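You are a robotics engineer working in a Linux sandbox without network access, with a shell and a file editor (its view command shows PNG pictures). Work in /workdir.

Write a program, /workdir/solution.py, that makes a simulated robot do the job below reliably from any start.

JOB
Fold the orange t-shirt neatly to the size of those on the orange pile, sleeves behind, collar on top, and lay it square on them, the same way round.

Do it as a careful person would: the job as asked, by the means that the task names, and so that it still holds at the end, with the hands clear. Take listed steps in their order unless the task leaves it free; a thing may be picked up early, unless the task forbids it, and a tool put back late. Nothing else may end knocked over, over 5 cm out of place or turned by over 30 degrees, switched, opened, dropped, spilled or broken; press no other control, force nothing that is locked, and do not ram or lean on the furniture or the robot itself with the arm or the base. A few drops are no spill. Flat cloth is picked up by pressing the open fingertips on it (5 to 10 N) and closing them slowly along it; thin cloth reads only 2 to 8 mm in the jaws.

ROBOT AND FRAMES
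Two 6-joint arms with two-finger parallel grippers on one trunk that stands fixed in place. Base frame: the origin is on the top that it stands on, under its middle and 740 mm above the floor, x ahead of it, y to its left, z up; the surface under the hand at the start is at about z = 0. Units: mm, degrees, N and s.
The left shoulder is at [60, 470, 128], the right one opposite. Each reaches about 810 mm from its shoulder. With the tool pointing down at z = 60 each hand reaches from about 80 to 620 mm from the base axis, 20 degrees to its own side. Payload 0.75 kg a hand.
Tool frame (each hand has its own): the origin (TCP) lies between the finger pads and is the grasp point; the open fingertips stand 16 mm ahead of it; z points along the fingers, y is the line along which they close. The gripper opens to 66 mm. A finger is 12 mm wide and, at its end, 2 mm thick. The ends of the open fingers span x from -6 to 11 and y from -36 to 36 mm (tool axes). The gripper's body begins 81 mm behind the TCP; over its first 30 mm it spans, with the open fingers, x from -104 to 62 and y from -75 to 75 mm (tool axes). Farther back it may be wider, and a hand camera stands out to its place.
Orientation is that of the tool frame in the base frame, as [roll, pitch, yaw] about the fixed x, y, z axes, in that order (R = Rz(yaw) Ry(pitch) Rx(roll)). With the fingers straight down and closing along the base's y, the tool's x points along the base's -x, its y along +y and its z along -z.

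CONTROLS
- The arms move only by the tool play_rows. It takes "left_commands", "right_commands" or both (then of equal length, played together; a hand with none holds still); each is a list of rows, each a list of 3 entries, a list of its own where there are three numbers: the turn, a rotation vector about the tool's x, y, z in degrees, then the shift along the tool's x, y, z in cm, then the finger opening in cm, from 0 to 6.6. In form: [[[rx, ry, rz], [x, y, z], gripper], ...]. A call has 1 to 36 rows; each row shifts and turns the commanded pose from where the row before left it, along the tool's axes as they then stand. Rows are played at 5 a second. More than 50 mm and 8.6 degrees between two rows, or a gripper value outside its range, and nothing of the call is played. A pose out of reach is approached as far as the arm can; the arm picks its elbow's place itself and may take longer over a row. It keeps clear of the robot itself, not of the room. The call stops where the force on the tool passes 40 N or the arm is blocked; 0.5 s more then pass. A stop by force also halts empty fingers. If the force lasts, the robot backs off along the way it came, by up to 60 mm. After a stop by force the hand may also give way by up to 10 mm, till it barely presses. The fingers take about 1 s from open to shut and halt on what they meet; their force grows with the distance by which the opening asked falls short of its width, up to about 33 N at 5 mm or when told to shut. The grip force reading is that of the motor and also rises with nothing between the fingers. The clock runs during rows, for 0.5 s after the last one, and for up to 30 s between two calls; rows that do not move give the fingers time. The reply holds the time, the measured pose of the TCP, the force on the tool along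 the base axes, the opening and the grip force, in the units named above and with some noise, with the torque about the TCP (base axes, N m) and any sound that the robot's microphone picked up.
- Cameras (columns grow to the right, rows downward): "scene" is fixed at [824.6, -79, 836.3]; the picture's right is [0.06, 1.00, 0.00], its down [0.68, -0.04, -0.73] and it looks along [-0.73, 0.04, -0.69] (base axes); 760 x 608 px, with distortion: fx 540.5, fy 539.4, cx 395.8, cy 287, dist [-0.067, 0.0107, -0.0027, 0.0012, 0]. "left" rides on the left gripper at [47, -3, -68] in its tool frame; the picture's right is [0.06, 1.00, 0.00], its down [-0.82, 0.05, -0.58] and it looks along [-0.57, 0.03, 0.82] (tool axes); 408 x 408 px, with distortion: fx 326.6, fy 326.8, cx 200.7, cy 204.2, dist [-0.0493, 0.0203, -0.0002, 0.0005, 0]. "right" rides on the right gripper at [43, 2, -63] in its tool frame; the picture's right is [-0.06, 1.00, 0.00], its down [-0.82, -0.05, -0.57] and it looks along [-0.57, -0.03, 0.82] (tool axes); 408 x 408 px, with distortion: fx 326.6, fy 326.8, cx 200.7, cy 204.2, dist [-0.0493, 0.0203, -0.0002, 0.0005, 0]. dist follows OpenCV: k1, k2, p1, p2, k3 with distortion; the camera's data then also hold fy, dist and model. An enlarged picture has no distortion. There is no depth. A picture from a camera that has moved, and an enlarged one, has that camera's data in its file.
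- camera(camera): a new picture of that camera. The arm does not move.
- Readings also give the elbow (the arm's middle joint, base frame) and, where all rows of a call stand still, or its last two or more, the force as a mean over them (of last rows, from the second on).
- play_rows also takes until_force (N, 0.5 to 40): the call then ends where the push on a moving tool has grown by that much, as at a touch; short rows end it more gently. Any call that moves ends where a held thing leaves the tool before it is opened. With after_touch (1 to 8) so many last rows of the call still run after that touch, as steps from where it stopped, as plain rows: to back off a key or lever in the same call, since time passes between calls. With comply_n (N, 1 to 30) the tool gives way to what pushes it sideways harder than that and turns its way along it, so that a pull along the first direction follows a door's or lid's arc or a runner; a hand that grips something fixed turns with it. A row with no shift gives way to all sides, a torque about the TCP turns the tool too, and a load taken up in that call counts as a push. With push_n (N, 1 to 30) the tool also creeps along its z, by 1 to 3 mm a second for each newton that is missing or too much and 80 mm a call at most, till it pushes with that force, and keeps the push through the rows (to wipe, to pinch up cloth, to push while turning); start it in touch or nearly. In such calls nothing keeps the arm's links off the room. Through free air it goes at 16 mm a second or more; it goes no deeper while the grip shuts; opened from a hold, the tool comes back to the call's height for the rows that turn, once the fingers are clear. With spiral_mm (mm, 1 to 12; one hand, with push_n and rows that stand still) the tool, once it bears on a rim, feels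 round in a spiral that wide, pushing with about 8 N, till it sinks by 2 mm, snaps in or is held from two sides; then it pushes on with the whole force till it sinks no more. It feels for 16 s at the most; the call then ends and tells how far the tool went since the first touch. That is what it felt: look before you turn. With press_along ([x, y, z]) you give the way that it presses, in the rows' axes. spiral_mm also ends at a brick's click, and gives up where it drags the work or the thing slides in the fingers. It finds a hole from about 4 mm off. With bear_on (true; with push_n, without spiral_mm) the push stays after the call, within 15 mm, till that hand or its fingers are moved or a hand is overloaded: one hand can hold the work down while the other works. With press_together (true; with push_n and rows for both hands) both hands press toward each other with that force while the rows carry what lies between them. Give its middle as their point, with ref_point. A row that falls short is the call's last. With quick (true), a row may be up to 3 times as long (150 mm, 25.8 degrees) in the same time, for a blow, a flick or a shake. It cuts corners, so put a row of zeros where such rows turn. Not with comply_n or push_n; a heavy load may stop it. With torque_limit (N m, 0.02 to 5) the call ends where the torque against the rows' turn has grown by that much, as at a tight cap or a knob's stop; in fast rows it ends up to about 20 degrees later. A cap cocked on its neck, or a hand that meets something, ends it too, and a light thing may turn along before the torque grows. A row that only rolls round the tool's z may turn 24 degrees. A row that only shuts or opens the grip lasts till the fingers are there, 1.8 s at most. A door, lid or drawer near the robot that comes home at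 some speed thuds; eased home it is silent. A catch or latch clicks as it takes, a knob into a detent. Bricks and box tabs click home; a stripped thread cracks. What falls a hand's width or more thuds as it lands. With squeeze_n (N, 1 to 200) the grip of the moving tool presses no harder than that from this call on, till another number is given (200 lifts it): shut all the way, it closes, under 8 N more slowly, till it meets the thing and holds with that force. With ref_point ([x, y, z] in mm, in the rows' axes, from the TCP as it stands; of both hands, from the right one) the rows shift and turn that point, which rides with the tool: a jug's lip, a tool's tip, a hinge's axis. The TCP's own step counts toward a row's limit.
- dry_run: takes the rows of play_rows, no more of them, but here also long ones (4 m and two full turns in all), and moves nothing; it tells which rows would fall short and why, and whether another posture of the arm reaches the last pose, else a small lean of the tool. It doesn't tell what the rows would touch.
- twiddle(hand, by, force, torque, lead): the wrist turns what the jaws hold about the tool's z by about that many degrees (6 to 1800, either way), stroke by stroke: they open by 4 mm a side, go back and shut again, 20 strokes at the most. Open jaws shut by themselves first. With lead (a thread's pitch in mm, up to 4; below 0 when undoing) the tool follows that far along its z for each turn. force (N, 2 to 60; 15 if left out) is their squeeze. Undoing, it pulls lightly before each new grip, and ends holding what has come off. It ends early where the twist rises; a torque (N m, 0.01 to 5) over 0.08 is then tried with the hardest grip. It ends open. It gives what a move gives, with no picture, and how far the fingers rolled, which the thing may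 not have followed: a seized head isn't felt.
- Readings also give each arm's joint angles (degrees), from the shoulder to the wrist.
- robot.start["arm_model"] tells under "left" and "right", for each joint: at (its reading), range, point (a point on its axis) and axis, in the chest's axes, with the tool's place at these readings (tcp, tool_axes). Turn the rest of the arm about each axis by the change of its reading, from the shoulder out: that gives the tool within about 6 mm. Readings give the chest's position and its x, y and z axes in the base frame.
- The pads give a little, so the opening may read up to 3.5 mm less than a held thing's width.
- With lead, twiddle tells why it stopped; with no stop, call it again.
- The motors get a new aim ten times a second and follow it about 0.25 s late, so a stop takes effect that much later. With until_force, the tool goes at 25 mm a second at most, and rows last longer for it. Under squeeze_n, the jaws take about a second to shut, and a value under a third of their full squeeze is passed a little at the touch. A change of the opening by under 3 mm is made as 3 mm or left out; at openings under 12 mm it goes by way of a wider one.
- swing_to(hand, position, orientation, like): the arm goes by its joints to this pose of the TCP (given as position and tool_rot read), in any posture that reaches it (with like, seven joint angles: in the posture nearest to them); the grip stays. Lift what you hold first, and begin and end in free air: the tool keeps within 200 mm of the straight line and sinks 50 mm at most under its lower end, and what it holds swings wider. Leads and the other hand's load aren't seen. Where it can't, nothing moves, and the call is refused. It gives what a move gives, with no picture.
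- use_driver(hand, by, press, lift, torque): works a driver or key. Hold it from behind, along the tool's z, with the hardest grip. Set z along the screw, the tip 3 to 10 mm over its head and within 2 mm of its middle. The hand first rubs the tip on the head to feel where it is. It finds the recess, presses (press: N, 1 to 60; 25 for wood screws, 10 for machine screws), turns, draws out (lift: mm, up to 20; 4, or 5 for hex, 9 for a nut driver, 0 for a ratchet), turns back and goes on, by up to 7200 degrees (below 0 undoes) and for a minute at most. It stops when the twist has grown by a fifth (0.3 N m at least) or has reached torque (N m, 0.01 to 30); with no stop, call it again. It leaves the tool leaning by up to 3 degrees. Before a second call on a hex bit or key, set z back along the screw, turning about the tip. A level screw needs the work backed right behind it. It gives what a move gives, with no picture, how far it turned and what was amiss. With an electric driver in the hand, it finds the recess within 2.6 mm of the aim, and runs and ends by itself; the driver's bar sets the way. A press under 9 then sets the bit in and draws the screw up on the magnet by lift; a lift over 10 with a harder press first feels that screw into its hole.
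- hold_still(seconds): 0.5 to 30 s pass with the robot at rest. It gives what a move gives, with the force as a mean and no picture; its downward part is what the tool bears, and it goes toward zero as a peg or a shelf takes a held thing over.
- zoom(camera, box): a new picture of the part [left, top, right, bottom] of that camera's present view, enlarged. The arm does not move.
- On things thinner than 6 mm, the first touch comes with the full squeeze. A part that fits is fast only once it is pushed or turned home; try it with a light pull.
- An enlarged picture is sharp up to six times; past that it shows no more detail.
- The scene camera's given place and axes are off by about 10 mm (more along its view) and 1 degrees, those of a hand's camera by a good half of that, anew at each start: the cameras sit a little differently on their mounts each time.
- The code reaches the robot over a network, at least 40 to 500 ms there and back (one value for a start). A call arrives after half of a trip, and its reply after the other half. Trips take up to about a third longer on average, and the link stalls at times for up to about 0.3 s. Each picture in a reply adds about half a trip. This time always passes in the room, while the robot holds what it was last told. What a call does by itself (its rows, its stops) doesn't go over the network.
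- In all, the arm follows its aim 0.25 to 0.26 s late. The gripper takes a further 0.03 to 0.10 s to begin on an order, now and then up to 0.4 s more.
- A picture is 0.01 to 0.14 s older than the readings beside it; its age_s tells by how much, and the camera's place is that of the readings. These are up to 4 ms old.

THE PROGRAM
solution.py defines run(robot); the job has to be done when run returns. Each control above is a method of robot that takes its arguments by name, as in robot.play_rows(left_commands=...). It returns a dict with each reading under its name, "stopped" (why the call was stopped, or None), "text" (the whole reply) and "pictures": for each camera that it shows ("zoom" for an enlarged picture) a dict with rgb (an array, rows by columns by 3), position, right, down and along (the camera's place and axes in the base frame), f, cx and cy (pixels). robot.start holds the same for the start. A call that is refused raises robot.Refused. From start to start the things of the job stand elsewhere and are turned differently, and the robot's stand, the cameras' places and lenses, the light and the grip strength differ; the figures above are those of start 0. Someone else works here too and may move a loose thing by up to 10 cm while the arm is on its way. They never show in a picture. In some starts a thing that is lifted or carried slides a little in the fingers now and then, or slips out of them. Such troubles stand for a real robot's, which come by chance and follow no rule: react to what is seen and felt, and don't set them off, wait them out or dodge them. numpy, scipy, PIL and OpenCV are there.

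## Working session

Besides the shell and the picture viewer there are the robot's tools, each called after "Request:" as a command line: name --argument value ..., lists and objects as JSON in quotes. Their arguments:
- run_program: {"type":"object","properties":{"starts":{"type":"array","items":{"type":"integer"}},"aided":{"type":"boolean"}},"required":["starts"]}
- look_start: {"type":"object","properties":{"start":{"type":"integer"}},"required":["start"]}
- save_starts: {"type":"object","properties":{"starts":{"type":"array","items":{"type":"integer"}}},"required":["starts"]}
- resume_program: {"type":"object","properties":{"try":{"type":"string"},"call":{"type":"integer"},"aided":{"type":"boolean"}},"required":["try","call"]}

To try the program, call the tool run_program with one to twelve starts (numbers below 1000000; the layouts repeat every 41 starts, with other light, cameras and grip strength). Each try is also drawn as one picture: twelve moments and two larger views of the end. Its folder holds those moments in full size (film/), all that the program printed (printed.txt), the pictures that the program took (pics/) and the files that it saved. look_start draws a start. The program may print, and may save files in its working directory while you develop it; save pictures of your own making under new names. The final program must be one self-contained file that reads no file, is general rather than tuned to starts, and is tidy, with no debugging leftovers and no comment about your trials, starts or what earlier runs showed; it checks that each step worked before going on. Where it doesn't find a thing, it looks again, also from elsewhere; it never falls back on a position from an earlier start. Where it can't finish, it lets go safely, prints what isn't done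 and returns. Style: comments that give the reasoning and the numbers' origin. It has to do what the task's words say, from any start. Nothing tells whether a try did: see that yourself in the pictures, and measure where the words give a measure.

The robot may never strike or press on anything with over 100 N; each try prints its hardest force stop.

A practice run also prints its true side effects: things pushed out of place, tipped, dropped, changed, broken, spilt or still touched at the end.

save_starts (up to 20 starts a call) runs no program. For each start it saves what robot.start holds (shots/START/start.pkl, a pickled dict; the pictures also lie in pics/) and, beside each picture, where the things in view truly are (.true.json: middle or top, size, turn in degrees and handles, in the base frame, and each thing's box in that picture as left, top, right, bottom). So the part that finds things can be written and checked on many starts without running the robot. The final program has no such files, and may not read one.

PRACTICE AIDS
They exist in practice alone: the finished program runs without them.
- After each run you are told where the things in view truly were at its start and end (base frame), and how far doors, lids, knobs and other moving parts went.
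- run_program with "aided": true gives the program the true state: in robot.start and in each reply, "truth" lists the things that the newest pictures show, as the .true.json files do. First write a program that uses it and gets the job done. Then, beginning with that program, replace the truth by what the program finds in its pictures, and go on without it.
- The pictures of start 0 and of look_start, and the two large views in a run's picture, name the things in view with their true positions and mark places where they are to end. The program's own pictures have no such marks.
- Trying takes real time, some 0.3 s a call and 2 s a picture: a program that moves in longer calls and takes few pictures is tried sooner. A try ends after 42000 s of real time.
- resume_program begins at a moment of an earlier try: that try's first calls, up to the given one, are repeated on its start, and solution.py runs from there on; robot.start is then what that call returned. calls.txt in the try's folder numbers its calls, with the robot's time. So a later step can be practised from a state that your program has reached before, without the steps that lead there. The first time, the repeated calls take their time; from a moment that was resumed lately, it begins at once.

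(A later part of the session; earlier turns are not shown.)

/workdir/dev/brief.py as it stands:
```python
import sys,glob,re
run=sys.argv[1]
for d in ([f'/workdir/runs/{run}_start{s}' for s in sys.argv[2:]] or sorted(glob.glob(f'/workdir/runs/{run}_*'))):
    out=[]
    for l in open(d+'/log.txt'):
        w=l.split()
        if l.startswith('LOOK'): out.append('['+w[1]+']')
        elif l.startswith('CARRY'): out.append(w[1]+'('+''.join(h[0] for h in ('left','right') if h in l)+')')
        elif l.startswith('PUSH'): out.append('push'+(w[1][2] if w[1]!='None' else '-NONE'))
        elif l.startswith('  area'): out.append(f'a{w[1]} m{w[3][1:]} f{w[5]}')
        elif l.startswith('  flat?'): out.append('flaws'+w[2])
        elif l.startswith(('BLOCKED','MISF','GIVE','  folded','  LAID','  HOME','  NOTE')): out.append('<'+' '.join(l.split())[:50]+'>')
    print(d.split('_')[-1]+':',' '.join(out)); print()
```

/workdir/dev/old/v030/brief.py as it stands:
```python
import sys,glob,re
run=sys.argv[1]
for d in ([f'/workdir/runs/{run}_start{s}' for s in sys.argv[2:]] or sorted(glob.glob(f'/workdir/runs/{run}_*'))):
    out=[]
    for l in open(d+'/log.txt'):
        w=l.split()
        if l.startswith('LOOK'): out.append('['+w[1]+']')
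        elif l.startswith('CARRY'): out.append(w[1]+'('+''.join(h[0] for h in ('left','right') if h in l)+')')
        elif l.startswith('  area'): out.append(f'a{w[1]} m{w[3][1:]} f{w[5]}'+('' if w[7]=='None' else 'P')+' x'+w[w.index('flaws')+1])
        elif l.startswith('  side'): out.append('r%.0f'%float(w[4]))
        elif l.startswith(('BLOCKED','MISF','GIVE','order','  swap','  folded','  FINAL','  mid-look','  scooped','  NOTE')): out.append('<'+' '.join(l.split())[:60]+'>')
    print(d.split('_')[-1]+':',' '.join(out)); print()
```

```bash
cd /workdir/dev; python brief.py 039 41 47 2>&1 | fold -w 230; cat t30.py; python t30.py 038 039 2>&1 | tail -60
```

```text
start41: [1] [2] pushr [3] pushl [4] pushr [5] pushr [6] pushr [7] a29 m.46 f1 hang(l) [8] a40 m.56 f1 hang(l) [9] a59 m.71 f1 ends(lr) [10] a96 m.96 f-1 cuffs(lr) [11] a109 m.96 f-1 across(lr) [12] a93 m.85 f-1 hem(lr) [13] flaws
5 side+1(lr) [14] side-1(lr) [15] cross(lr) [16] <folded 225 x 227 sticks 12 square 0.84 flaw 1.95 [> <MISFOLDED> a46 m.64 f-1 hang(l) [17] a45 m.64 f-1 hang(l) [18] a43 m.57 f1 ends(lr) [19] a91 m.96 f-1 cuffs(lr) [20] a116 m.95 
f-1 across(lr) [21] a99 m.89 f-1 hem(lr) [22] flaws-1 side-1(lr) [23] side+1(lr) [24] cross(lr) [25] <folded 211 x 232 sticks 6 square 0.88 flaw 1.26 [ > <MISFOLDED> a45 m.66 f1 hang(l) [26] a34 m.57 f1 hang(l) [27] a45 m.61 f1 en
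ds(lr) [28] a66 m.76 f-1 apex(lr) [29] a130 m.93 f1 hang(l) [30] a47 m.60 f1 ends(lr) [31] a88 m.93 f-1 hem(lr) [32] flaws14 a133 m.94 f1 across(lr) [33] a89 m.85 f-1 hem(lr) [34] flaws46 a114 m.90 f-1 hem(lr) [35] flaws17 side+1(
lr) [36] side-1(lr) [37] cross(lr) [38] <folded 227 x 213 sticks 14 square 0.83 flaw 2.06 [> <MISFOLDED> a45 m.61 f-1 hang(l) [39] a36 m.53 f-1 hang(l) [40] a47 m.63 f1 hang(l) [41] a40 m.57 f1 hang(l) [42] a49 m.67 f-1 ends(lr) [
43] a78 m.89 f1 cuffs(lr) <BLOCKED stopped in row 12 (left hand): the held th> [44] a38 m.61 f1 hang(r) [45] a60 m.75 f1 ends(lr) [46] a69 m.78 f-1 apex(lr) [47] a126 m.91 f-1 hang(l) [48] a60 m.73 f-1 ends(lr) [49] a89 m.92 f-1 c
uffs(lr) [50] a109 m.95 f-1 across(lr) [51] a94 m.91 f-1 <GIVE UP too many tries> push-NONE <HOME 13.40 [ 104.8 -209.9 30.8] [ 310.5 -381.8 -57> <GIVE UP the pile is not back in its place>

start47: [1] [2] pushr [3] a30 m.59 f1 hang(l) [4] a40 m.57 f1 hang(l) [5] a49 m.68 f1 hang(l) [6] a48 m.66 f1 hang(l) [7] a47 m.65 f-1 hang(l) [8] a41 m.59 f-1 hang(l) [9] a47 m.65 f1 hang(l) [10] a56 m.72 f-1 ends(lr) [11] a107 
m.95 f-1 across(lr) [12] a90 m.84 f-1 hem(lr) [13] flaws1 side-1(lr) [14] side+1(lr) [15] cross(lr) [16] <folded 209 x 226 sticks 19 square 0.83 flaw 1.36 [> <MISFOLDED> a45 m.61 f1 hang(l) [17] a47 m.67 f1 hang(l) [18] a46 m.64 f
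1 hang(l) [19] a48 m.63 f-1 ends(lr) [20] a95 m.97 f-1 cuffs(lr) [21] a117 m.95 f-1 hem(lr) [22] flaws2 side-1(lr) [23] side+1(lr) [24] cross(lr) [25] <folded 209 x 232 sticks 10 square 0.87 flaw 1.09 [> <MISFOLDED> a45 m.64 f-1 h
ang(l) [26] a39 m.58 f1 hang(l) [27] a54 m.67 f-1 ends(lr) [28] a91 m.93 f-1 cuffs(lr) [29] a114 m.96 f-1 hem(lr) [30] flaws3 side-1(lr) [31] side+1(lr) [32] cross(lr) [33] <folded 212 x 234 sticks 16 square 0.85 flaw 1.26 [> <MIS
FOLDED> a45 m.64 f-1 hang(l) [34] a47 m.65 f-1 hang(l) [35] a48 m.64 f1 ends(lr) [36] a82 m.93 f1 ends(lr) [37] a99 m.95 f-1 cuffs(lr) [38] a117 m.94 f-1 across(lr) [39] a94 m.88 f-1 hem(lr) [40] flaws6 side+1(lr) [41] side-1(lr) 
[42] cross(lr) [43] <folded 208 x 220 sticks 7 square 0.88 flaw 1.07 [ > <MISFOLDED> a43 m.66 f1 hang(l) [44] a45 m.66 f-1 hang(l) [45] a45 m.63 f1 hang(l) [46] a54 m.69 f1 ends(lr) [47] a89 m.95 f-1 <GIVE UP too many tries> pushr
 [48] pushr [49] pushr [50] pushr [51] pushr [52] pushr [53] pushr [54] pushr [55] pushr [56] <HOME 0.47 [ 157.3 -275.1 -18.8] [ 153.5 -283.8 -15>

# cross folds: state before, result after
exec(open('/workdir/dev/looks.py').read().split("if __name__")[0])
import re
num=lambda s:[float(x) for x in re.findall(r'-?\d+\.?\d*',s.replace('float64',''))]
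A=(0,6,7,12,19,25,26,27,33,34,35,38,39); rows=[]
def mk(h,a):
    l=Lie(0,0,a); return Lie(*(np.array(h)-l.unfolded(np.zeros(2))),a)
def tips(d,n,lie):
    D=pickle.load(open(d+'/look%02d.pkl'%n,'rb')); t=[t for t in D['truth'] or [] if 'own_corners' in t]
    if not t: return ''
    c=np.array(t[0]['own_corners'])[2:]; p=lie.on_pattern(c[:,:2]); o=np.argsort(-p[:,1])
    return ' '.join('%3.0f,%4.0f,z%2.0f'%(*p[k],c[k,2]) for k in o)
for d in [d for r in sys.argv[1:] for d in sorted(glob.glob(f'/workdir/runs/{r}_*'))]:
    s=int(d.split('start')[1]); n=0; st=None
    for l in open(d+'/log.txt'):
        if l.startswith('LOOK'): n=int(l.split()[1])
        if l.startswith('  flat?'): w=num(l); flat=(n,mk(w[1:3],w[3])); moves=[]
        if l.startswith('  side'): moves.append(num(l)[2:5])
        if l.startswith('  shoulders'): w=num(l); st=(n,w)
        if l.startswith('  folded') and st:
            f=num(l); k,w=st; st=None; lie=mk(w[2:4],w[4]); e=np.array(w[5:19]).reshape(2,7)
            rows.append(('A' if s%41 in A else 'B',f[4],'%s:%d/%d %3.0fx%3.0f st%2.0f fl%.2f | w %s ang %4.1f | flat %s | strip %s | mv %s'%(d[-11:-8].strip('/')+'',s,n,f[0],f[1],f[2],f[4],' '.join('%3.0f'%x for x in e.sum(0)[[0,2,3,4,5,6]]),w[4],tips(d,*flat),tips(d,k,lie),(np.array(moves[1])-moves[0]).round()[:2])))
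for r in sorted(rows): print(r[0],r[2])
A 039:48/21 197x221 st 2 fl0.41 | w 168 190 191 190 190 186 ang  6.9 | flat 310, 139,z 1 301,-204,z 1 | strip 341,  60,z17 304, -47,z22 | mv [ -4. -14.]
A 038:38/24 182x220 st 6 fl0.48 | w 184 185 184 181 189 195 ang -0.2 | flat 348, 119,z 1 335,-154,z 1 | strip 361,  74,z25 366, -52,z15 | mv [-10. -16.]
A 038:33/35 192x219 st 7 fl0.51 | w 167 192 188 185 190 196 ang  4.0 | flat 367, 143,z15 339,-144,z 1 | strip 377,   8,z15 354, -54,z14 | mv [-6.  2.]
A 038:26/30 188x217 st 3 fl0.63 | w 141 195 192 189 193 191 ang -0.5 | flat 364, 152,z 1 341,-169,z 1 | strip 369,  71,z20 356, -37,z19 | mv [-7.  5.]
A 038:34/16 184x209 st 7 fl0.85 | w 140 181 186 190 196 198 ang  4.3 | flat 338, 179,z 1 319,-167,z 1 | strip 351,  18,z33 339, -75,z22 | mv [-12.   6.]
A 038:39/21 193x217 st14 fl0.99 | w 149 184 195 196 204 208 ang  3.1 | flat 358, 133,z18 335,-151,z 1 | strip 359,  14,z17 348, -62,z13 | mv [-10. -10.]
A 039:47/43 208x220 st 7 fl1.07 | w 155 183 186 193 192 192 ang  4.5 | flat 368, 163,z19 330,-140,z 1 | strip 363,   5,z20 337, -46,z10 | mv [-4. -2.]
A 039:47/25 209x232 st10 fl1.09 | w 183 191 191 193 199 201 ang  7.9 | flat 315, 153,z 1 322,-168,z 1 | strip 347,  80,z20 331, -42,z 9 | mv [-12. -11.]
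A 039:41/25 211x232 st 6 fl1.26 | w 165 188 189 183 199 215 ang  4.8 | flat 327, 164,z 1 361,-140,z17 | strip 327,  41,z26 345, -11,z19 | mv [ -8. -10.]
A 039:47/33 212x234 st16 fl1.26 | w 161 193 192 194 193 195 ang  2.3 | flat 339, 148,z 1 346,-149,z 1 | strip 352,  59,z20 354, -46,z16 | mv [ -9. -10.]
A 039:47/16 209x226 st19 fl1.36 | w 172 198 207 208 215 221 ang  7.3 | flat 366, 133,z15 328,-142,z 1 | strip 360,  27,z15 341, -71,z17 | mv [ -7. -12.]
A 038:26/20 218x224 st 4 fl1.53 | w 155 183 193 193 203 203 ang  0.4 | flat 317, 180,z 1 363,-175,z 1 | strip 331,  58,z33 363, -48,z20 | mv [-9.  5.]
A 038:33/16 214x237 st16 fl1.58 | w 159 184 184 186 186 184 ang  5.9 | flat 363, 145,z 1 331,-153,z 1 | strip 371,  58,z19 358, -50,z16 | mv [ -6. -10.]
A 039:41/16 225x227 st12 fl1.95 | w 173 179 192 195 202 208 ang  4.2 | flat 351, 140,z 1 316,-168,z 1 | strip 368,  56,z19 329, -64,z27 | mv [-14.   7.]
A 039:41/38 227x213 st14 fl2.06 | w 156 181 183 194 205 199 ang 12.0 | flat 307, 115,z 1 308,-190,z 1 | strip 329,  97,z18 319, -43,z26 | mv [-6. -3.]
B 038:28/9 184x228 st 2 fl0.17 | w 183 181 178 179 183 185 ang  2.6 | flat 313, 186,z 1 317,-166,z 1 | strip 329,  37,z12 326, -49,z21 | mv [-10.   2.]
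B 039:42/26 186x223 st 3 fl0.21 | w 175 195 194 187 190 190 ang  3.0 | flat 289, 175,z 1 303,-147,z 1 | strip 309,  50,z21 311, -71,z33 | mv [ -8. -12.]
B 039:55/47 192x231 st 3 fl0.33 | w 187 193 187 185 189 199 ang  2.7 | flat 326, 167,z 1 311,-167,z 1 | strip 369,  39,z28 341, -57,z21 | mv [-0.  8.]
B 039:45/16 177x213 st 3 fl0.34 | w 160 179 179 181 190 183 ang  1.5 | flat 297, 177,z 1 300,-156,z 1 | strip 316,  64,z12 319, -60,z27 | mv [-9.  8.]
B 038:29/9 189x223 st 4 fl0.37 | w 161 191 189 187 190 192 ang  2.9 | flat 345, 148,z 1 286,-175,z 1 | strip 347,  41,z14 299, -46,z27 | mv [-10.  -7.]
B 039:44/9 194x223 st 4 fl0.40 | w 172 191 187 187 193 197 ang  1.1 | flat 328, 165,z 1 324,-176,z 1 | strip 333,  45,z28 338, -47,z18 | mv [-11.  -3.]
B 039:46/13 190x223 st 5 fl0.43 | w 167 187 187 187 191 193 ang  0.4 | flat 314, 161,z 1 340,-153,z 1 | strip 333,  52,z10 349, -58,z17 | mv [-6. -6.]
B 039:49/16 194x219 st 7 fl0.51 | w 188 196 202 201 199 195 ang  4.5 | flat 360, 171,z13 296,-176,z 1 | strip 353,   3,z18 292, -36,z36 | mv [ 0. -1.]
B 039:43/19 189x218 st 3 fl0.59 | w 151 174 180 186 193 198 ang  9.9 | flat 377, 123,z13 316,-169,z 1 | strip 361,  43,z 5 332, -37,z14 | mv [-8.  2.]
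B 038:36/20 185x215 st 9 fl0.66 | w 159 179 179 183 187 192 ang  0.9 | flat 303, 165,z 1 310,-149,z 1 | strip 335,  81,z28 321, -62,z21 | mv [-8. -7.]
B 038:31/25 183x218 st 9 fl0.72 | w 137 173 175 185 183 166 ang -1.0 | flat 338, 241,z 7 292,-145,z 1 | strip 349, -14,z29 302, -70,z25 | mv [-1. -6.]
B 038:23/14 190x214 st 4 fl0.76 | w 183 189 185 183 189 188 ang  1.2 | flat 313, 170,z 1 280,-189,z 1 | strip 337,  69,z25 308, -63,z31 | mv [-3.  2.]
B 038:36/13 203x211 st 9 fl1.00 | w 153 178 180 181 187 191 ang  8.8 | flat 320, 147,z 1 309,-165,z 1 | strip 359,  72,z20 322, -51,z16 | mv [-9.  4.]
B 039:71/34 211x211 st13 fl1.24 | w 176 196 196 193 196 201 ang -6.1 | flat 333, 241,z-2 353,-173,z 1 | strip 341, -26,z10 357, -50,z22 | mv [0. 1.]
B 039:71/18 216x225 st 7 fl1.50 | w   0 198 199 196 191 197 ang -0.2 | flat 331, 186,z-6 345,-123,z13 | strip 348,  32,z38 325, -18,z20 | mv [ 0. 16.]
```

```bash
cd /workdir/dev; OMP_NUM_THREADS=1 python big.py 1.3 250 4 039_start47:13,14,15,16,22,23,24,25,30,31,32,33
```

```text
(no output)
```

View /tmp/a.png

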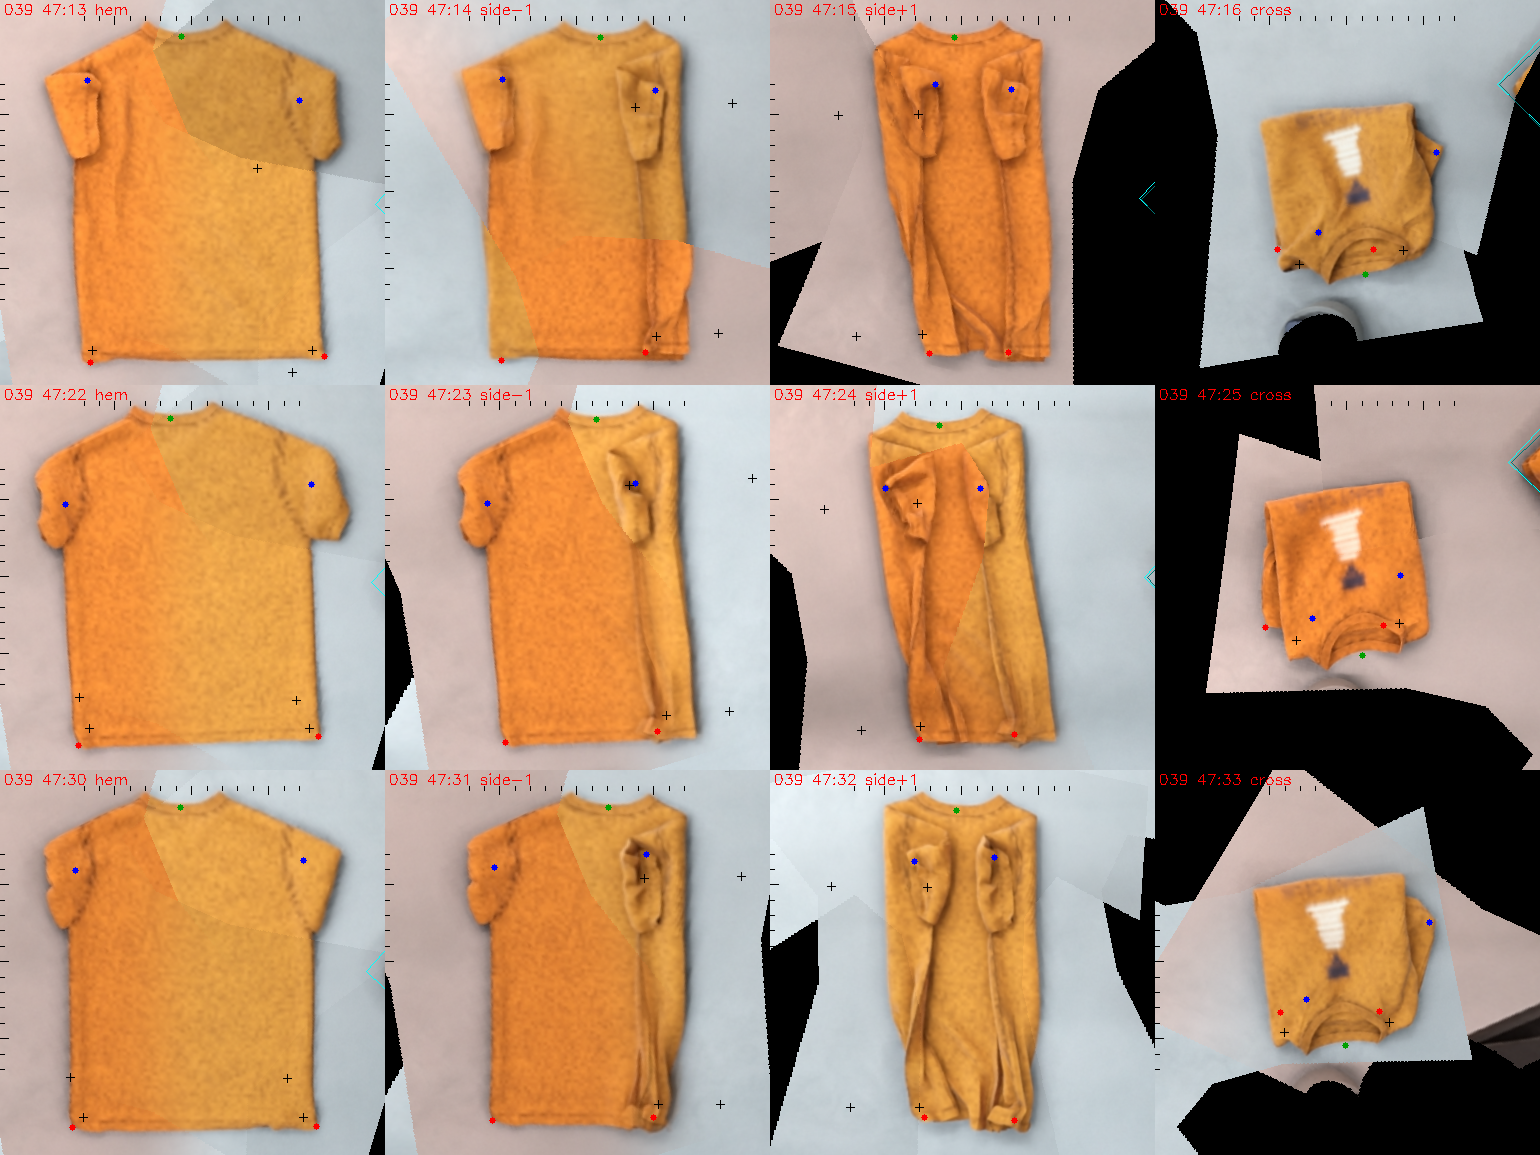

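```bash
cd /workdir/dev; OMP_NUM_THREADS=1 python big.py 1.3 250 4 039_start44:6,7,8,9 039_start46:10,11,12,13 039_start45:13,14,15,16
```

```text
(no output)
```

View /tmp/a.png

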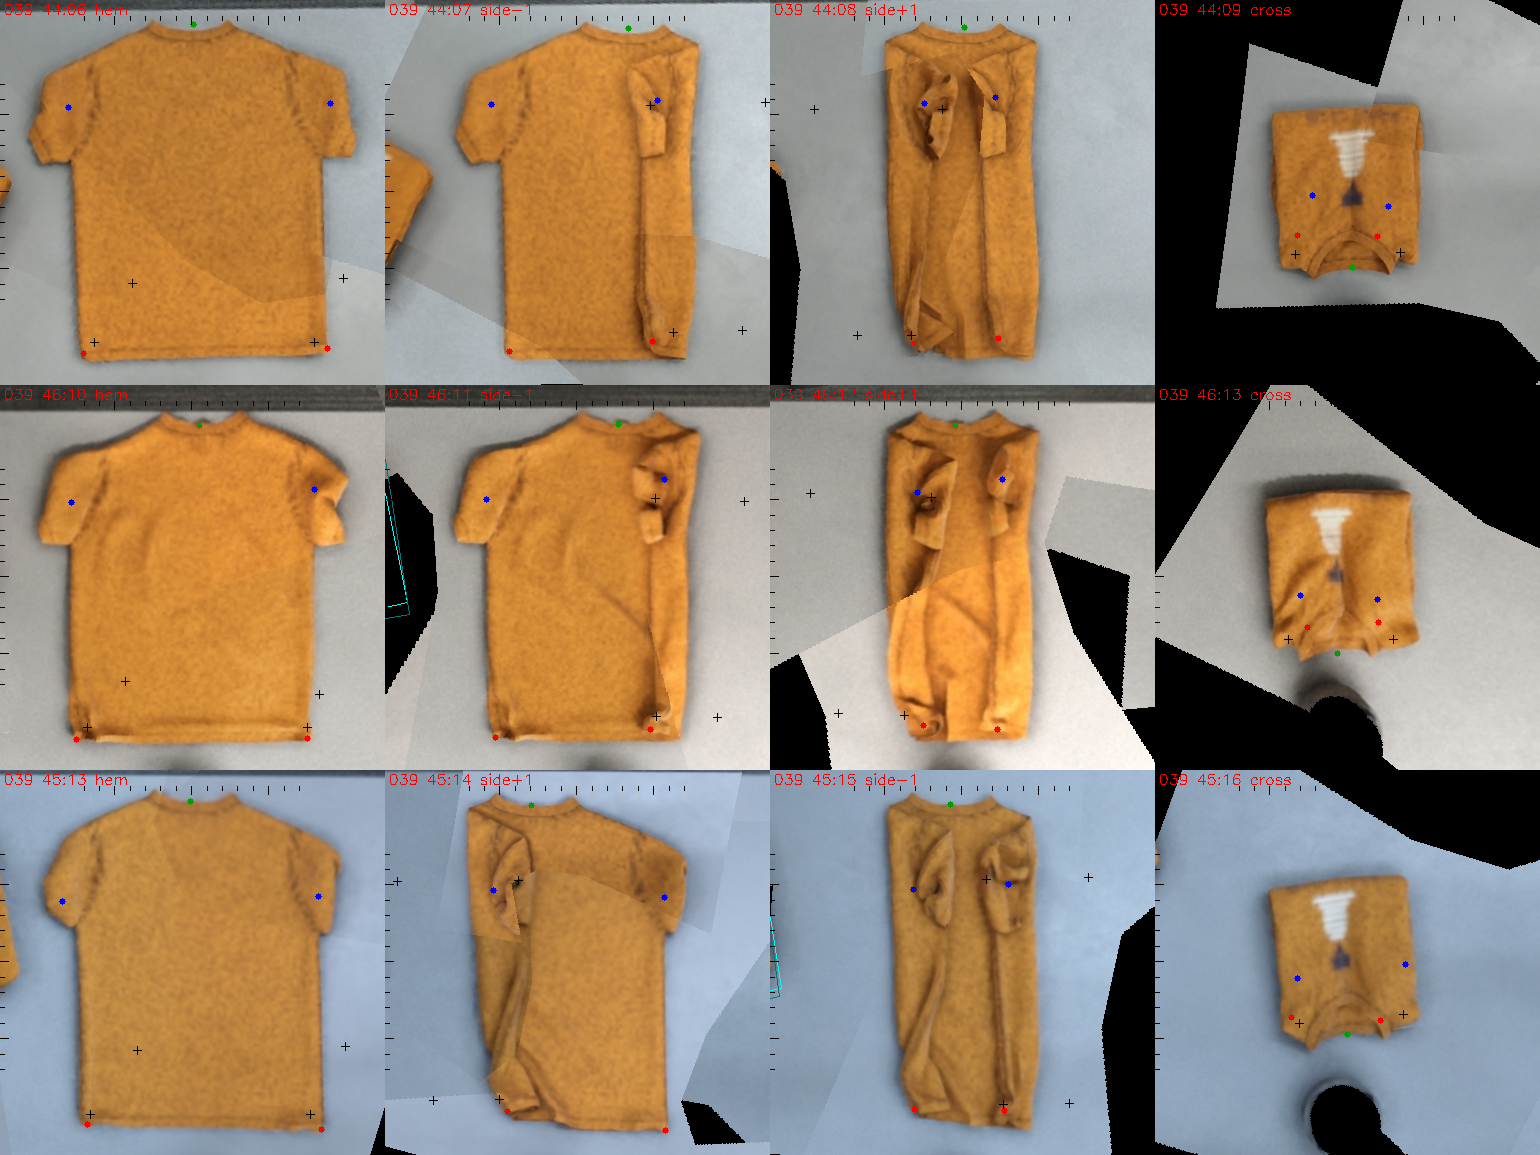

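```bash
cd /workdir/dev; cat r.py e23.py build.sh; cat z.py | head -5; grep -n "LOOK 1[2-6]\|CARRY cross\|pinched" ../runs/039_start47/log.txt | sed -n 1,30p | cut -c1-260; grep -h "^pile" ../runs/03[89]_*/log.txt | awk '{print $0}' | head -0; for d in ../runs/03[89]_*; do echo $d $(grep "^pile" $d/log.txt | head -2 | grep -o "[0-9]* x [0-9]* edge [0-9]*" | tr '\n' ' '); done
```

```text
def restore(robot, path, start, z=None):
    """Debug only: a Job from a stored look."""
    D = pickle.load(open(path, 'rb')); S = pickle.load(open('/workdir/shots/%d/start.pkl' % (start % 41), 'rb'))
    class Fake: pass
    fake = Fake(); fake.start = S
    job = Job(fake)
    job.arms.robot = job.eyes.robot = robot
    job.arms.reply = robot.start
    job.arms.commanded = D['commanded']
    job.arms.opening = {h: 66.0 for h in HANDS}
    job.eyes.errors = D['errors']; job.arms.offset = {h: D['errors'][h][:6] for h in HANDS}
    stack = lambda d: Stack(**{k: d[k] for k in ('centre', 'up', 'width', 'length', 'top')})
    job.far_edge = D["edge"]; job.set_pile(stack(D['pile'])); job.tag = 'restored'
    if D.get('home'): job.home = stack(D['home'])
    if 'free' in D: FREE_Y[:] = D['free']
    def mk(d):
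        v = View.__new__(View); v.__dict__.update(d); return v
    job.table = TableMap([mk(d) for d in D['views']], z or D.get('z', CLOTH_Z), pile=job.pile)
    job.mask = pieces(job.table.orange & ~polygon_mask(job.pile.corners(14)))[0]
    return job


def truth(job, tag):
    job.eyes.take('scene')
    job.arms.reply = {**job.arms.reply}
    r = job.arms.robot.camera(camera='scene')
    for t in r.get('truth', []):
        if 'neck' in t:
            c = np.array(t['centre']); up = unit(np.array(t['neck'][:2]) - c[:2]); A = np.array([up, left_of(up)])
            log('TRUTH', tag, c, 'top', t['top_z'], 'neck', t['neck'], ((np.array(t['corners'])[:, :2] - c[:2]) @ A.T).round().astype(int).tolist(), 'own', t['own_corners'])


def pat(job, points, up, z):
    """Both open fingers, leaning, press the cloth down at each of the points."""
    for point in points:
        options = []
        for hand in HANDS:
            for yaw in heading(up) + np.array([90, -90, 0, 180]):
                tip = point + 18 * toward(yaw)
                options.append(Carry({hand: np.array([[*tip, z, yaw, 50, 0], [*tip, z + 70, yaw, 50, 0]])}, 66.0, 15.0, (0,), level=True, give=9.0))
        carry = easiest(options)
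        if carry:
            hover(job.arms, carry)
            with suppress(Blocked):
                job.arms.play([(carry.postures(1), None, 15)])
            job.arms.play([(carry.postures(2), None, 25)])
    job.arms.go_park()


def side_views(job, centre, z):
    for hand in HANDS:
        o = job.eyes.outlooks[hand]
        c = lifted(centre, z)
        rays = unit(c - o.places)
        score = o.quality(lifted(centre + np.array([[110, 100], [110, -100], [-110, 100], [-110, -100]]), z)).min(1) > 0
        cost = np.where(score, -rays[:, 2] + distance(o.places, c) / 1500, 9)
        v = job.eyes.take_from(hand, o.joints[cost.argmin()])
        job.side = getattr(job, 'side', 0) + 1
        cv2.imwrite('side%d.png' % job.side, v.rgb[..., ::-1])
        job.arms.go_park(hand)


def run(robot):
    job = restore(robot, '/workdir/runs/034_start18/look08.pkl', 18)
    lie = Lie(*(np.array([117.9, -11.8]) + PATTERN_MIDDLE[0] * toward(1.2)), 1.2)
    truth(job, 'start')
    job.fold_across(lie)
    truth(job, 'cross')
    stack = job.folded_shirt(2.0)
    side_views(job, stack.centre, 20.0)
    pat(job, [stack.point(np.array(p)) for p in ([-80., 45], [-80, -45], [0, 45], [0, -45])], stack.up, 8.0)
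    job.tag = 'pat'
    job.look(stack.corners(), FOLDED_Z)
    truth(job, 'pat')
    stack = job.folded_shirt(2.0)
    side_views(job, stack.centre, 20.0)
    job.put_on_pile(stack, 3.0)
    truth(job, 'laid')
    side_views(job, job.pile.centre, 60.0)
    stack = job.pile
    pat(job, [stack.point(np.array(p)) for p in ([-80., 45], [-80, -45], [0, 45], [0, -45])], stack.up, 50.0)
    job.measure_pile(job.pile)
    truth(job, 'pat2')
    side_views(job, job.pile.centre, 60.0)
#!/bin/bash
# usage: build.sh files...   (concatenates into solution.py)
cd /workdir/dev; cat "$@" > ../solution.py; python -m py_compile ../solution.py && wc -l ../solution.py


# ---------------------------------------------------------------------------
# Onto the pile
# ---------------------------------------------------------------------------
100:pinched [('left', array([181.7, 111.6,   4.7]), array([179.3, 109.7,  -0. ]), 6.5)]
118:pinched [('left', array([367.5,  56.8,   5.6]), array([369.1,  58. ,  -0. ]), 6.1)]
136:pinched [('left', array([395.7,  34. ,   5.9]), array([395.1,  33. ,  -0. ]), 5.0)]
154:pinched [('left', array([380.7,  34.9,   6.9]), array([378.9,  34.7,  -0. ]), 6.1)]
172:pinched [('left', array([387.5,  79.7,   5.1]), array([387.1,  78.9,  -0. ]), 7.2)]
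190:pinched [('left', array([390.4,  75.2,   6.5]), array([392.9,  74.4,  -0. ]), 5.8)]
208:pinched [('left', array([457.5,  40.3,   5.6]), array([457.2,  40. ,   0. ]), 4.3)]
228:pinched [('left', array([516.1, 400.5,   1.8]), array([523.2, 400.1,   0. ]), 3.6), ('right', array([365.2,  -9.2,   6.5]), array([370.4, -10. ,   0. ]), 6.1)]
248:pinched [('left', array([530.6, 182.4,   4.5]), array([534.4, 182.8,  -0. ]), 2.9), ('right', array([532.9, -47.9,  10. ]), array([535.6, -49.2,  -0. ]), 2.5)]
261:LOOK 12 across 3 t 575.7 23:01 [([234.0, 51.0, 11.0], 48.0, 0.6)]
269:pinched [('left', array([ 119.7, -116.6,    5. ]), array([ 119.4, -117.2,    0. ]), 2.5), ('right', array([381.3, -68.3,   6.4]), array([383.9, -71.1,  -0. ]), 2.5)]
282:LOOK 13 hem 3 t 625.1 23:08 [([362.0, 14.0, 5.0], 21.0, 0.92)]
293:pinched [('left', array([ 168.7, -148. ,    6.2]), array([ 164.6, -147.5,    0. ]), 3.2), ('right', array([ 462.6, -162.7,    8.1]), array([ 463.6, -165.8,   -0. ]), 3.6)]
303:LOOK 14 side-1 2 t 661.1 23:14 [([358.0, 18.0, 6.0], 31.0, 0.73)]
314:pinched [('right', array([168.7, 141.2,   7.2]), array([159.1, 142.3,  -0. ]), 2.5), ('left', array([443.3, 160.2,   5.8]), array([445.7, 165.6,   0. ]), 3.6)]
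324:LOOK 15 side+1 2 t 692.8 23:18 [([356.0, 3.0, 8.0], 40.0, 0.55)]
327:CARRY cross 0.44 {'left': (array([ 535.1,   87.8,    0. , -262.7]), array([ 103.7,   32.6,   22. , -262.7])), 'right': (array([ 552.4,  -47. ,    0. , -262.7]), array([ 121. , -102.3,   22. , -262.7]))}
333:pinched [('left', array([531.3,  82.5,  10.5]), array([535.1,  87.8,  -0. ]), 2.9), ('right', array([548.6, -40.1,  11.6]), array([552.4, -47. ,  -0. ]), 2.9)]
343:LOOK 16 cross 2 t 731.8 23:23 [([206.0, -29.0, 14.0], 46.0, 0.3)]
354:pinched [('left', array([280.3,  67.3,   5.8]), array([278.5,  67.3,   0. ]), 6.5)]
374:pinched [('left', array([442. , 147.9,   4.9]), array([444.5, 149.3,   0. ]), 7.9)]
392:pinched [('left', array([451.4,  24. ,   5.6]), array([453.1,  24.8,  -0. ]), 5.4)]
410:pinched [('left', array([514.6, 398.3,   2.1]), array([521. , 398.1,  -0. ]), 3.2), ('right', array([398.4, -55.8,   6.2]), array([403.3, -58.8,  -0. ]), 3.2)]
430:pinched [('left', array([226.5, 302.6,   3. ]), array([229. , 301.8,   0. ]), 2.5), ('right', array([504.6, -43.5,   9.1]), array([504.3, -45.6,  -0. ]), 5.8)]
450:pinched [('left', array([192.1, 154.3,   4.9]), array([188.5, 155.3,  -0. ]), 2.5), ('right', array([ 186.5, -129.9,    4.2]), array([ 183.5, -126.8,    0. ]), 2.5)]
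474:pinched [('left', array([ 165.7, -147. ,    6. ]), array([ 159.1, -148. ,   -0. ]), 2.5), ('right', array([ 461.7, -170.6,    8. ]), array([ 462.4, -177.3,   -0. ]), 3.2)]
495:pinched [('right', array([148.8, 144.5,   6.9]), array([139.4, 143.5,  -0. ]), 2.9), ('left', array([425.8, 188. ,   5.9]), array([427. , 191.5,  -0. ]), 3.6)]
508:CARRY cross 0.39 {'left': (array([ 518.6,  108.9,    0. , -262.1]), array([ 106. ,   51.8,   22. , -262.1])), 'right': (array([ 534.2,  -26.2,    0. , -262.1]), array([ 127.6,  -82.5,   22. , -262.1]))}
514:pinched [('left', array([515.9, 102.5,  10.6]), array([518.6, 108.9,  -0. ]), 6.1), ('right', array([531.3, -18.2,  12.3]), array([534.2, -26.2,  -0. ]), 2.2)]
534:pinched [('left', array([299.5, -78. ,   9.5]), array([295. , -78.4,  -0. ]), 4.3)]
../runs/038_start14 183 x 220 edge 480 182 x 226 edge 480
../runs/038_start23 178 x 228 edge 538 178 x 218 edge 538
../runs/038_start26 180 x 226 edge 630 182 x 223 edge 630
../runs/038_start28 179 x 225 edge 596 184 x 220 edge 596
../runs/038_start29 176 x 219 edge 592 177 x 219 edge 592
../runs/038_start31 178 x 219 edge 542 178 x 226 edge 542
../runs/038_start32 179 x 221 edge 590 176 x 218 edge 590
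../runs/038_start33 180 x 221 edge 672 176 x 220 edge 672
../runs/038_start34 178 x 218 edge 634 180 x 220 edge 634
../runs/038_start36 177 x 217 edge 592 179 x 218 edge 592
../runs/038_start38 177 x 226 edge 636 176 x 224 edge 636
../runs/038_start39 181 x 226 edge 642 180 x 221 edge 642
../runs/039_start41 180 x 219 edge 636 180 x 222 edge 636
../runs/039_start42 176 x 220 edge 594 176 x 219 edge 594
../runs/039_start43 181 x 226 edge 586 177 x 222 edge 586
../runs/039_start44 180 x 220 edge 584 177 x 224 edge 584
../runs/039_start45 176 x 218 edge 590 176 x 214 edge 590
../runs/039_start46 181 x 225 edge 540 180 x 221 edge 540
../runs/039_start47 179 x 219 edge 644 181 x 219 edge 644
../runs/039_start48 184 x 229 edge 690 183 x 218 edge 690
../runs/039_start49 180 x 221 edge 492 180 x 221 edge 492
../runs/039_start55 182 x 222 edge 480 181 x 220 edge 480
../runs/039_start63 186 x 219 edge 440 178 x 218 edge 440
../runs/039_start71 181 x 221 edge 438 180 x 217 edge 438
```

```bash
cd /workdir/dev; cat k.py
```

```text
from contextlib import suppress
from functools import cache, partial
from itertools import product

import cv2
import numpy as np
from scipy import ndimage
from scipy.optimize import least_squares
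from scipy.sparse import csr_matrix
from scipy.sparse.csgraph import dijkstra
from scipy.spatial.transform import Rotation
import pickle, time  #D
_log = open('log.txt', 'a')  #D
np.set_printoptions(precision=1, suppress=True, linewidth=200)  #D
def log(*a): print(*a, file=_log, flush=True)  #D
def dump(name, x): pickle.dump(x, open(name + '.pkl', 'wb'))  #D

# ---------------------------------------------------------------------------
# The arms
# ---------------------------------------------------------------------------

HANDS = ('left', 'right')
SIDE = {'left': 1, 'right': -1}
SHOULDER = {hand: np.array([60.0, 470.0 * SIDE[hand], 128.0]) for hand in HANDS}
# Link lengths, the upper arm's kink and the joint ranges, as in arm_model.
UPPER_ARM, FOREARM, HAND, KINK = 305.9, 300.0, 199.7, 11.2
# The ranges are cut by the 5 degrees that a reading may be off. The elbow stays bent and
# the wrist on one side of straight, so that the arm never passes a singular posture.
JOINT_MIN = np.array([-170.0, -99.0, 24.0, -160.0, 14.0, -169.0])
JOINT_MAX = np.array([170.0, 67.0, 172.0, 160.0, 121.0, 169.0])
FINGERTIP = np.array([2.5, 0.0, 16.0])  # middle of the fingers' ends, tool frame
FULLY_OPEN = 66.0
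# Balls (x, y, z, radius; tool frame) round the finger rail, the motor, the camera,
# the wrist, the fingers and their tips.
HAND_BALLS = np.array([[0, 55, -100, 28], [0, -55, -100, 28], [-72, 0, -100, 36], [42, 0, -82, 28],
                       [0, 0, -120, 42], [0, 0, -195, 45], [0, 0, -40, 30], [0, 0, 4, 24]], float)
ARM_BALL = 36.0
BALL_RADII = np.r_[HAND_BALLS[:, 3], np.full(5, ARM_BALL)]
ARM_GAP = 20.0            # the robot refuses to bring the two arms' balls nearer than about 15 mm
POLE_RADIUS = 28.0        # the trunk, a pole on the base axis
POLE_FOOT_RADIUS = 50.0
POLE_HEAD = (540.0, 95.0)  # above this height its head stands out this far
ARM_FOOT_RADIUS = 120.0
TABLE_HALF_WIDTH = 540.0  # the table reaches at least as far as the arms' feet
WALL_GAP = 80.0           # a wall may stand this little beyond its end
# From and to which y the arms may move; it grows on the pile's side.
FREE_Y = np.array([-1, 1]) * (TABLE_HALF_WIDTH + WALL_GAP)
ROW_MM, ROW_DEGREES = 48.0, 8.3  # just under what play_rows allows for a row


def turn(axis, degrees):
    """Rotation matrices about the x (0), y (1) or z (2) axis."""
    angle = np.radians(np.asarray(degrees, float))
    i, j = (axis + 1) % 3, (axis + 2) % 3
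    matrix = np.zeros(angle.shape + (3, 3))
    matrix[..., axis, axis] = 1
    matrix[..., i, i] = matrix[..., j, j] = np.cos(angle)
    matrix[..., j, i] = np.sin(angle)
    matrix[..., i, j] = -np.sin(angle)
    return matrix


def unit(vector):
    return vector / np.linalg.norm(vector, axis=-1, keepdims=True)


def heading(vector):
    return np.degrees(np.arctan2(vector[1], vector[0]))


def toward(degrees):
    return np.array([np.cos(np.radians(degrees)), np.sin(np.radians(degrees))])


def left_of(vector):
    return np.array([-vector[1], vector[0]])


def wrap(degrees):
    return (degrees + 180) % 360 - 180


def directions_of(degrees):
    return np.moveaxis(toward(degrees), 0, -1)


def distance(a, b):
    return np.linalg.norm(np.asarray(a, float) - b, axis=-1)


def forward(hand, q):
    """Elbow, wrist, TCP and tool axes for joint angles q (..., 6)."""
    waist = turn(2, q[..., 0])
    elbow = SHOULDER[hand] + UPPER_ARM * (waist @ turn(1, q[..., 1] + KINK))[..., 2]
    forearm = waist @ turn(1, q[..., 1] + q[..., 2])
    wrist = elbow + FOREARM * forearm[..., 2]
    axes = forearm @ turn(2, q[..., 3]) @ turn(1, q[..., 4]) @ turn(2, q[..., 5])
    return elbow, wrist, wrist + HAND * axes[..., 2], axes


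def inverse(hand, tcp, axes):
    """Joint angles for tool poses; out of reach they show a straight elbow."""
    wrist = tcp - HAND * axes[..., 2] - SHOULDER[hand]
    span = np.clip(np.linalg.norm(wrist, axis=-1), 20, UPPER_ARM + FOREARM - 1e-6)
    waist = np.degrees(np.arctan2(wrist[..., 1], wrist[..., 0]))
    upper = np.degrees(np.arctan2(np.hypot(wrist[..., 0], wrist[..., 1]), wrist[..., 2])
                       - np.arccos((UPPER_ARM**2 + span**2 - FOREARM**2) / (2 * UPPER_ARM * span)))
    bend = np.degrees(np.arccos((span**2 - UPPER_ARM**2 - FOREARM**2) / (2 * UPPER_ARM * FOREARM)))
    rest = np.swapaxes(turn(2, waist) @ turn(1, upper + bend), -1, -2) @ axes
    wrist_angles = np.degrees([np.arctan2(rest[..., 1, 2], rest[..., 0, 2]),
                               np.arccos(np.clip(rest[..., 2, 2], -1, 1)),
                               np.arctan2(rest[..., 2, 1], -rest[..., 2, 0])])
    return np.stack([waist, upper - KINK, bend + KINK, *wrist_angles], -1)


def fingertip(hand, q):
    _, _, tcp, axes = forward(hand, q)
    return tcp + axes @ FINGERTIP


def balls(hand, q):
    """Centres (..., ball, 3) of the balls that stand for the hand and the forearm."""
    elbow, wrist, tcp, axes = forward(hand, q)
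    on_hand = tcp[..., None, :] + HAND_BALLS[:, :3] @ np.swapaxes(axes, -1, -2)
    on_arm = elbow[..., None, :] + np.linspace(0, 0.8, 5)[:, None] * (wrist - elbow)[..., None, :]
    return np.concatenate([on_hand, on_arm], -2)


def allowed(hand, q, leeway=0.0):
    """Within the joint ranges and clear of the pole, the arm's foot, the table and the walls."""
    centres = balls(hand, q)
    x, y, z = np.moveaxis(centres, -1, 0)
    # By height, how far from the pole's axis and from its own the robot keeps an arm, as dry_run tells.
    pole = np.where(z + BALL_RADII > POLE_HEAD[0], POLE_HEAD[1] + 12, np.interp(z, [40, 100, 220], [72, 56, 42]))
    foot = np.interp(z, [200, 260], [125, 90])
    off_foot = np.hypot(x - SHOULDER[hand][0], y - SHOULDER[hand][1]) > foot + BALL_RADII - leeway
    return (((q >= JOINT_MIN) & (q <= JOINT_MAX)).all(-1)
            & (np.hypot(x, y) > pole + BALL_RADII - leeway / 2).all(-1)
            & ((y - BALL_RADII > FREE_Y[0] - leeway) & (y + BALL_RADII < FREE_Y[1] + leeway)).all(-1)
            & off_foot[..., :len(HAND_BALLS)].all(-1)
            & (z > BALL_RADII + 6)[..., :len(HAND_BALLS) - 2].all(-1))


def reaches(hand, tips, axes, bend):
    """For many poses of the fingertips at once: whether the arm gets there with its elbow bent this much."""
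    q = inverse(hand, tips - axes @ FINGERTIP, axes)
    good = ((q >= JOINT_MIN) & (q <= JOINT_MAX)).all(-1) & (q[..., 2] > bend)
    good[good] = allowed(hand, q[good])
    return good


def arm_gap(postures):
    """The least gap between the two arms, over one or many postures of each."""
    gaps = distance(balls('left', postures['left'])[..., :, None, :], balls('right', postures['right'])[..., None, :, :])
    return (gaps - BALL_RADII[:, None] - BALL_RADII).min()


def tool_axes(yaw, lean=0.0, tilt=0.0):
    """Fingers down, closing across the heading yaw; lean swings them toward that heading
    (the fingertips stay level), tilt to its left."""
    return turn(2, yaw) @ turn(0, tilt) @ turn(1, -np.asarray(lean, float)) @ np.diag([-1.0, 1.0, -1.0])


def posture(hand, tip, yaw, level=False, lean=0.0, tilt=0.0):
    """Joint angles that put the fingertips at tip, as near to the given lean and tilt as the
    arm allows, or None. With level, the tilt is kept exactly."""
    axes = tool_axes(yaw, lean, tilt)
    q = inverse(hand, tip - axes @ FINGERTIP, axes)
    if q[2] > 42 and allowed(hand, q):
        return q
    leans, tilts = np.meshgrid(np.arange(-55.0, 56, 5) if level else np.arange(-80.0, 81, 5),
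                               [0.0] if level else np.arange(-70.0, 71, 7))
    leans, tilts = leans.ravel(), tilts.ravel()
    axes = tool_axes(yaw, leans, tilt + tilts)
    q = inverse(hand, tip - axes @ FINGERTIP, axes)
    # A nearly straight elbow follows poorly, so some lean is the smaller evil.
    cost = (leans - lean)**2 + 2 * tilts**2 + 2 * np.maximum(42 - q[:, 2], 0)**2
    within = np.nonzero(((q >= JOINT_MIN) & (q <= JOINT_MAX)).all(1))[0]
    good = within[allowed(hand, q[within])]
    return q[good[np.argmin(cost[good])]] if len(good) else None


def shifted(hand, q, shift):
    """The posture with the hand shifted, but not turned."""
    _, _, tcp, axes = forward(hand, q)
    return inverse(hand, tcp + shift, axes)


def between(q_from, q_to, count=12):
    return q_from + np.linspace(0, 1, count + 1)[1:, None] * (q_to - q_from)


class Blocked(Exception):
    """A move was stopped or fell short."""


class Arms:
    """Moves the arms by true joint angles: the readings plus the offsets from calibration."""

    def __init__(self, robot):
        self.robot = robot
        self.reply = robot.start
        self.offset = {hand: np.zeros(6) for hand in HANDS}
        self.commanded = {hand: self.read_pose(hand) for hand in HANDS}
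        self.opening = {hand: min(FULLY_OPEN, robot.start[hand + '_width']) for hand in HANDS}
        self.holding = set()
        self.park = {hand: posture(hand, np.array([300.0, 420.0 * SIDE[hand], 270.0]), 0.0) for hand in HANDS}

    def read_pose(self, hand):
        return (np.array(self.reply[hand + '_position'], float),
                Rotation.from_euler('xyz', self.reply[hand + '_tool_rot'], degrees=True).as_matrix())

    def read_joints(self, hand):
        # The pose is read more finely than the joint angles are.
        return inverse(hand, *self.read_pose(hand))

    def joints(self, hand):
        return self.read_joints(hand) + self.offset[hand]

    def aim(self, hand):
        return inverse(hand, *self.commanded[hand]) + self.offset[hand]

    def tip(self, hand):
        return fingertip(hand, self.joints(hand))

    def width(self, hand):
        return self.reply[hand + '_width']

    def play(self, steps):
        """steps: a list of (aims, opening, pace). aims gives some hands joint angles, opening
        is in mm for these hands (None keeps it) and pace is the longest shift of a row."""
        hands = [hand for hand in HANDS if any(hand in aims for aims, _, _ in steps)]
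        now = {hand: self.aim(hand) for hand in hands}
        poses = {hand: [self.commanded[hand]] for hand in hands}
        openings = {hand: [] for hand in hands}
        for aims, opening, pace in steps:
            goal = {**now, **aims}
            count = 1
            while True:
                ahead = {hand: forward(hand, between(now[hand], goal[hand], count) - self.offset[hand])[2:] for hand in hands}
                excess = max(self._excess(*ahead[hand], *poses[hand][-1], min(pace, ROW_MM)) for hand in hands)
                if excess <= 1:
                    break
                if count > 200:
                    raise Blocked('the arm is not where its joints say')
                count = int(np.ceil(count * excess))
            for hand in hands:
                if opening is not None and hand in aims:
                    self.opening[hand] = opening
                poses[hand] += zip(*ahead[hand])
                openings[hand] += [self.opening[hand]] * count
            now = goal
        total = len(openings[hands[0]])
        for first in range(0, total, 36):
            last = min(first + 36, total)
            rows = {hand + '_commands': [self._row(poses[hand][i], poses[hand][i + 1], openings[hand][i])
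                                         for i in range(first, last)] for hand in hands}
            t0, c0 = time.time(), self.reply['clock']  #D
            try:
                self.reply = self.robot.play_rows(**rows)
            except self.robot.Refused as refusal:
                raise Blocked(str(refusal)) from refusal
            trouble = self.reply['stopped'] or next((key for key in self.reply if 'out of reach' in key), None)
            for hand in hands:
                self.commanded[hand] = self.read_pose(hand) if trouble else poses[hand][last]
            log('  play t=%.1f rows %d sim %.1f real %.0f' % (self.reply['clock'], last - first, self.reply['clock'] - c0, time.time() - t0), *['%s tip %s err %s F %s w %.1f/%.0f' % (h[0], self.tip(h), self.read_pose(h)[0] - poses[h][last][0], np.array(self.reply[h + '_force']), self.width(h), self.reply[h + '_finger_force']) for h in hands])  #D
            if trouble:
                log('TROUBLE', trouble, self.reply.get(trouble))  #D
                raise Blocked(trouble)

    @staticmethod
    def _excess(tcp, axes, tcp_before, axes_before, mm):
        """How many times as long as allowed the longest of the rows through these poses is."""
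        shifts = distance(tcp, np.vstack([tcp_before, tcp[:-1]]))
        turns = Rotation.from_matrix(np.swapaxes(np.vstack([axes_before[None], axes[:-1]]), 1, 2) @ axes).magnitude()
        return max(shifts.max() / mm, np.degrees(turns.max()) / ROW_DEGREES)

    @staticmethod
    def _row(before, after, opening):
        turned = Rotation.from_matrix(before[1].T @ after[1]).as_rotvec(degrees=True)
        shift = before[1].T @ (after[0] - before[0])
        return [turned.tolist(), (shift / 10).tolist(), float(opening) / 10]

    def keeps_apart(self, postures):
        """Whether these postures keep the arms clear of each other, or at least no nearer than now."""
        now = {hand: self.aim(hand) for hand in HANDS}
        return arm_gap({**now, **postures}) > min(ARM_GAP, arm_gap(now) - 2)

    def route(self, hand, goal, floor=130.0):
        """Postures that lead the empty hand to goal, high over the table, or None."""
        start = self.aim(hand)
        ends = fingertip(hand, np.array([start, goal]))
        raised = [np.r_[q[0], -12, 75, q[3:]] for q in (start, goal)]
        lifted_first = start - [0, 10, 0, 0, 0, 0]
        for stops in ([goal], [lifted_first, goal], [raised[1], goal], [*raised, goal], [self.park[hand], goal],
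                      [raised[0], self.park[hand], raised[1], goal]):
            path = np.vstack([between(a, b) for a, b in zip([start] + stops, stops)])[1:]
            tips = fingertip(hand, path)
            # From a low end the fingertips climb to the floor at 1 in 3 or steeper.
            lowest = np.minimum((ends[:, 2] + distance(tips[:, None, :2], ends[:, :2]) / 3).min(1) - 12, floor)
            if allowed(hand, path, leeway=12).all() and self.keeps_apart({hand: path}) and (tips[:, 2] > lowest).all():
                return stops
        return None

    def travel(self, hand, goal, opening=FULLY_OPEN):
        stops = self.route(hand, goal)
        if stops is None:
            return False
        if np.abs(goal - self.aim(hand)).max() > 0.5 or opening != self.opening[hand]:
            self.play([({hand: q}, opening, ROW_MM) for q in stops])
        return True

    def go_park(self, *hands):
        """Parks these hands, or both. Whichever has a free way goes first; where none has, each
        goes as far as the robot lets it."""
        waiting = list(hands or HANDS)
        for free_way in (True, True, False, True, True, False):
            for hand in list(waiting):
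                with suppress(Blocked):
                    if not free_way:
                        self.play([({hand: self.aim(hand) - [0, 10, 0, 0, 0, 0]}, FULLY_OPEN, ROW_MM),
                                   ({hand: self.park[hand]}, FULLY_OPEN, ROW_MM)])
                    if self.travel(hand, self.park[hand]):
                        waiting.remove(hand)
```

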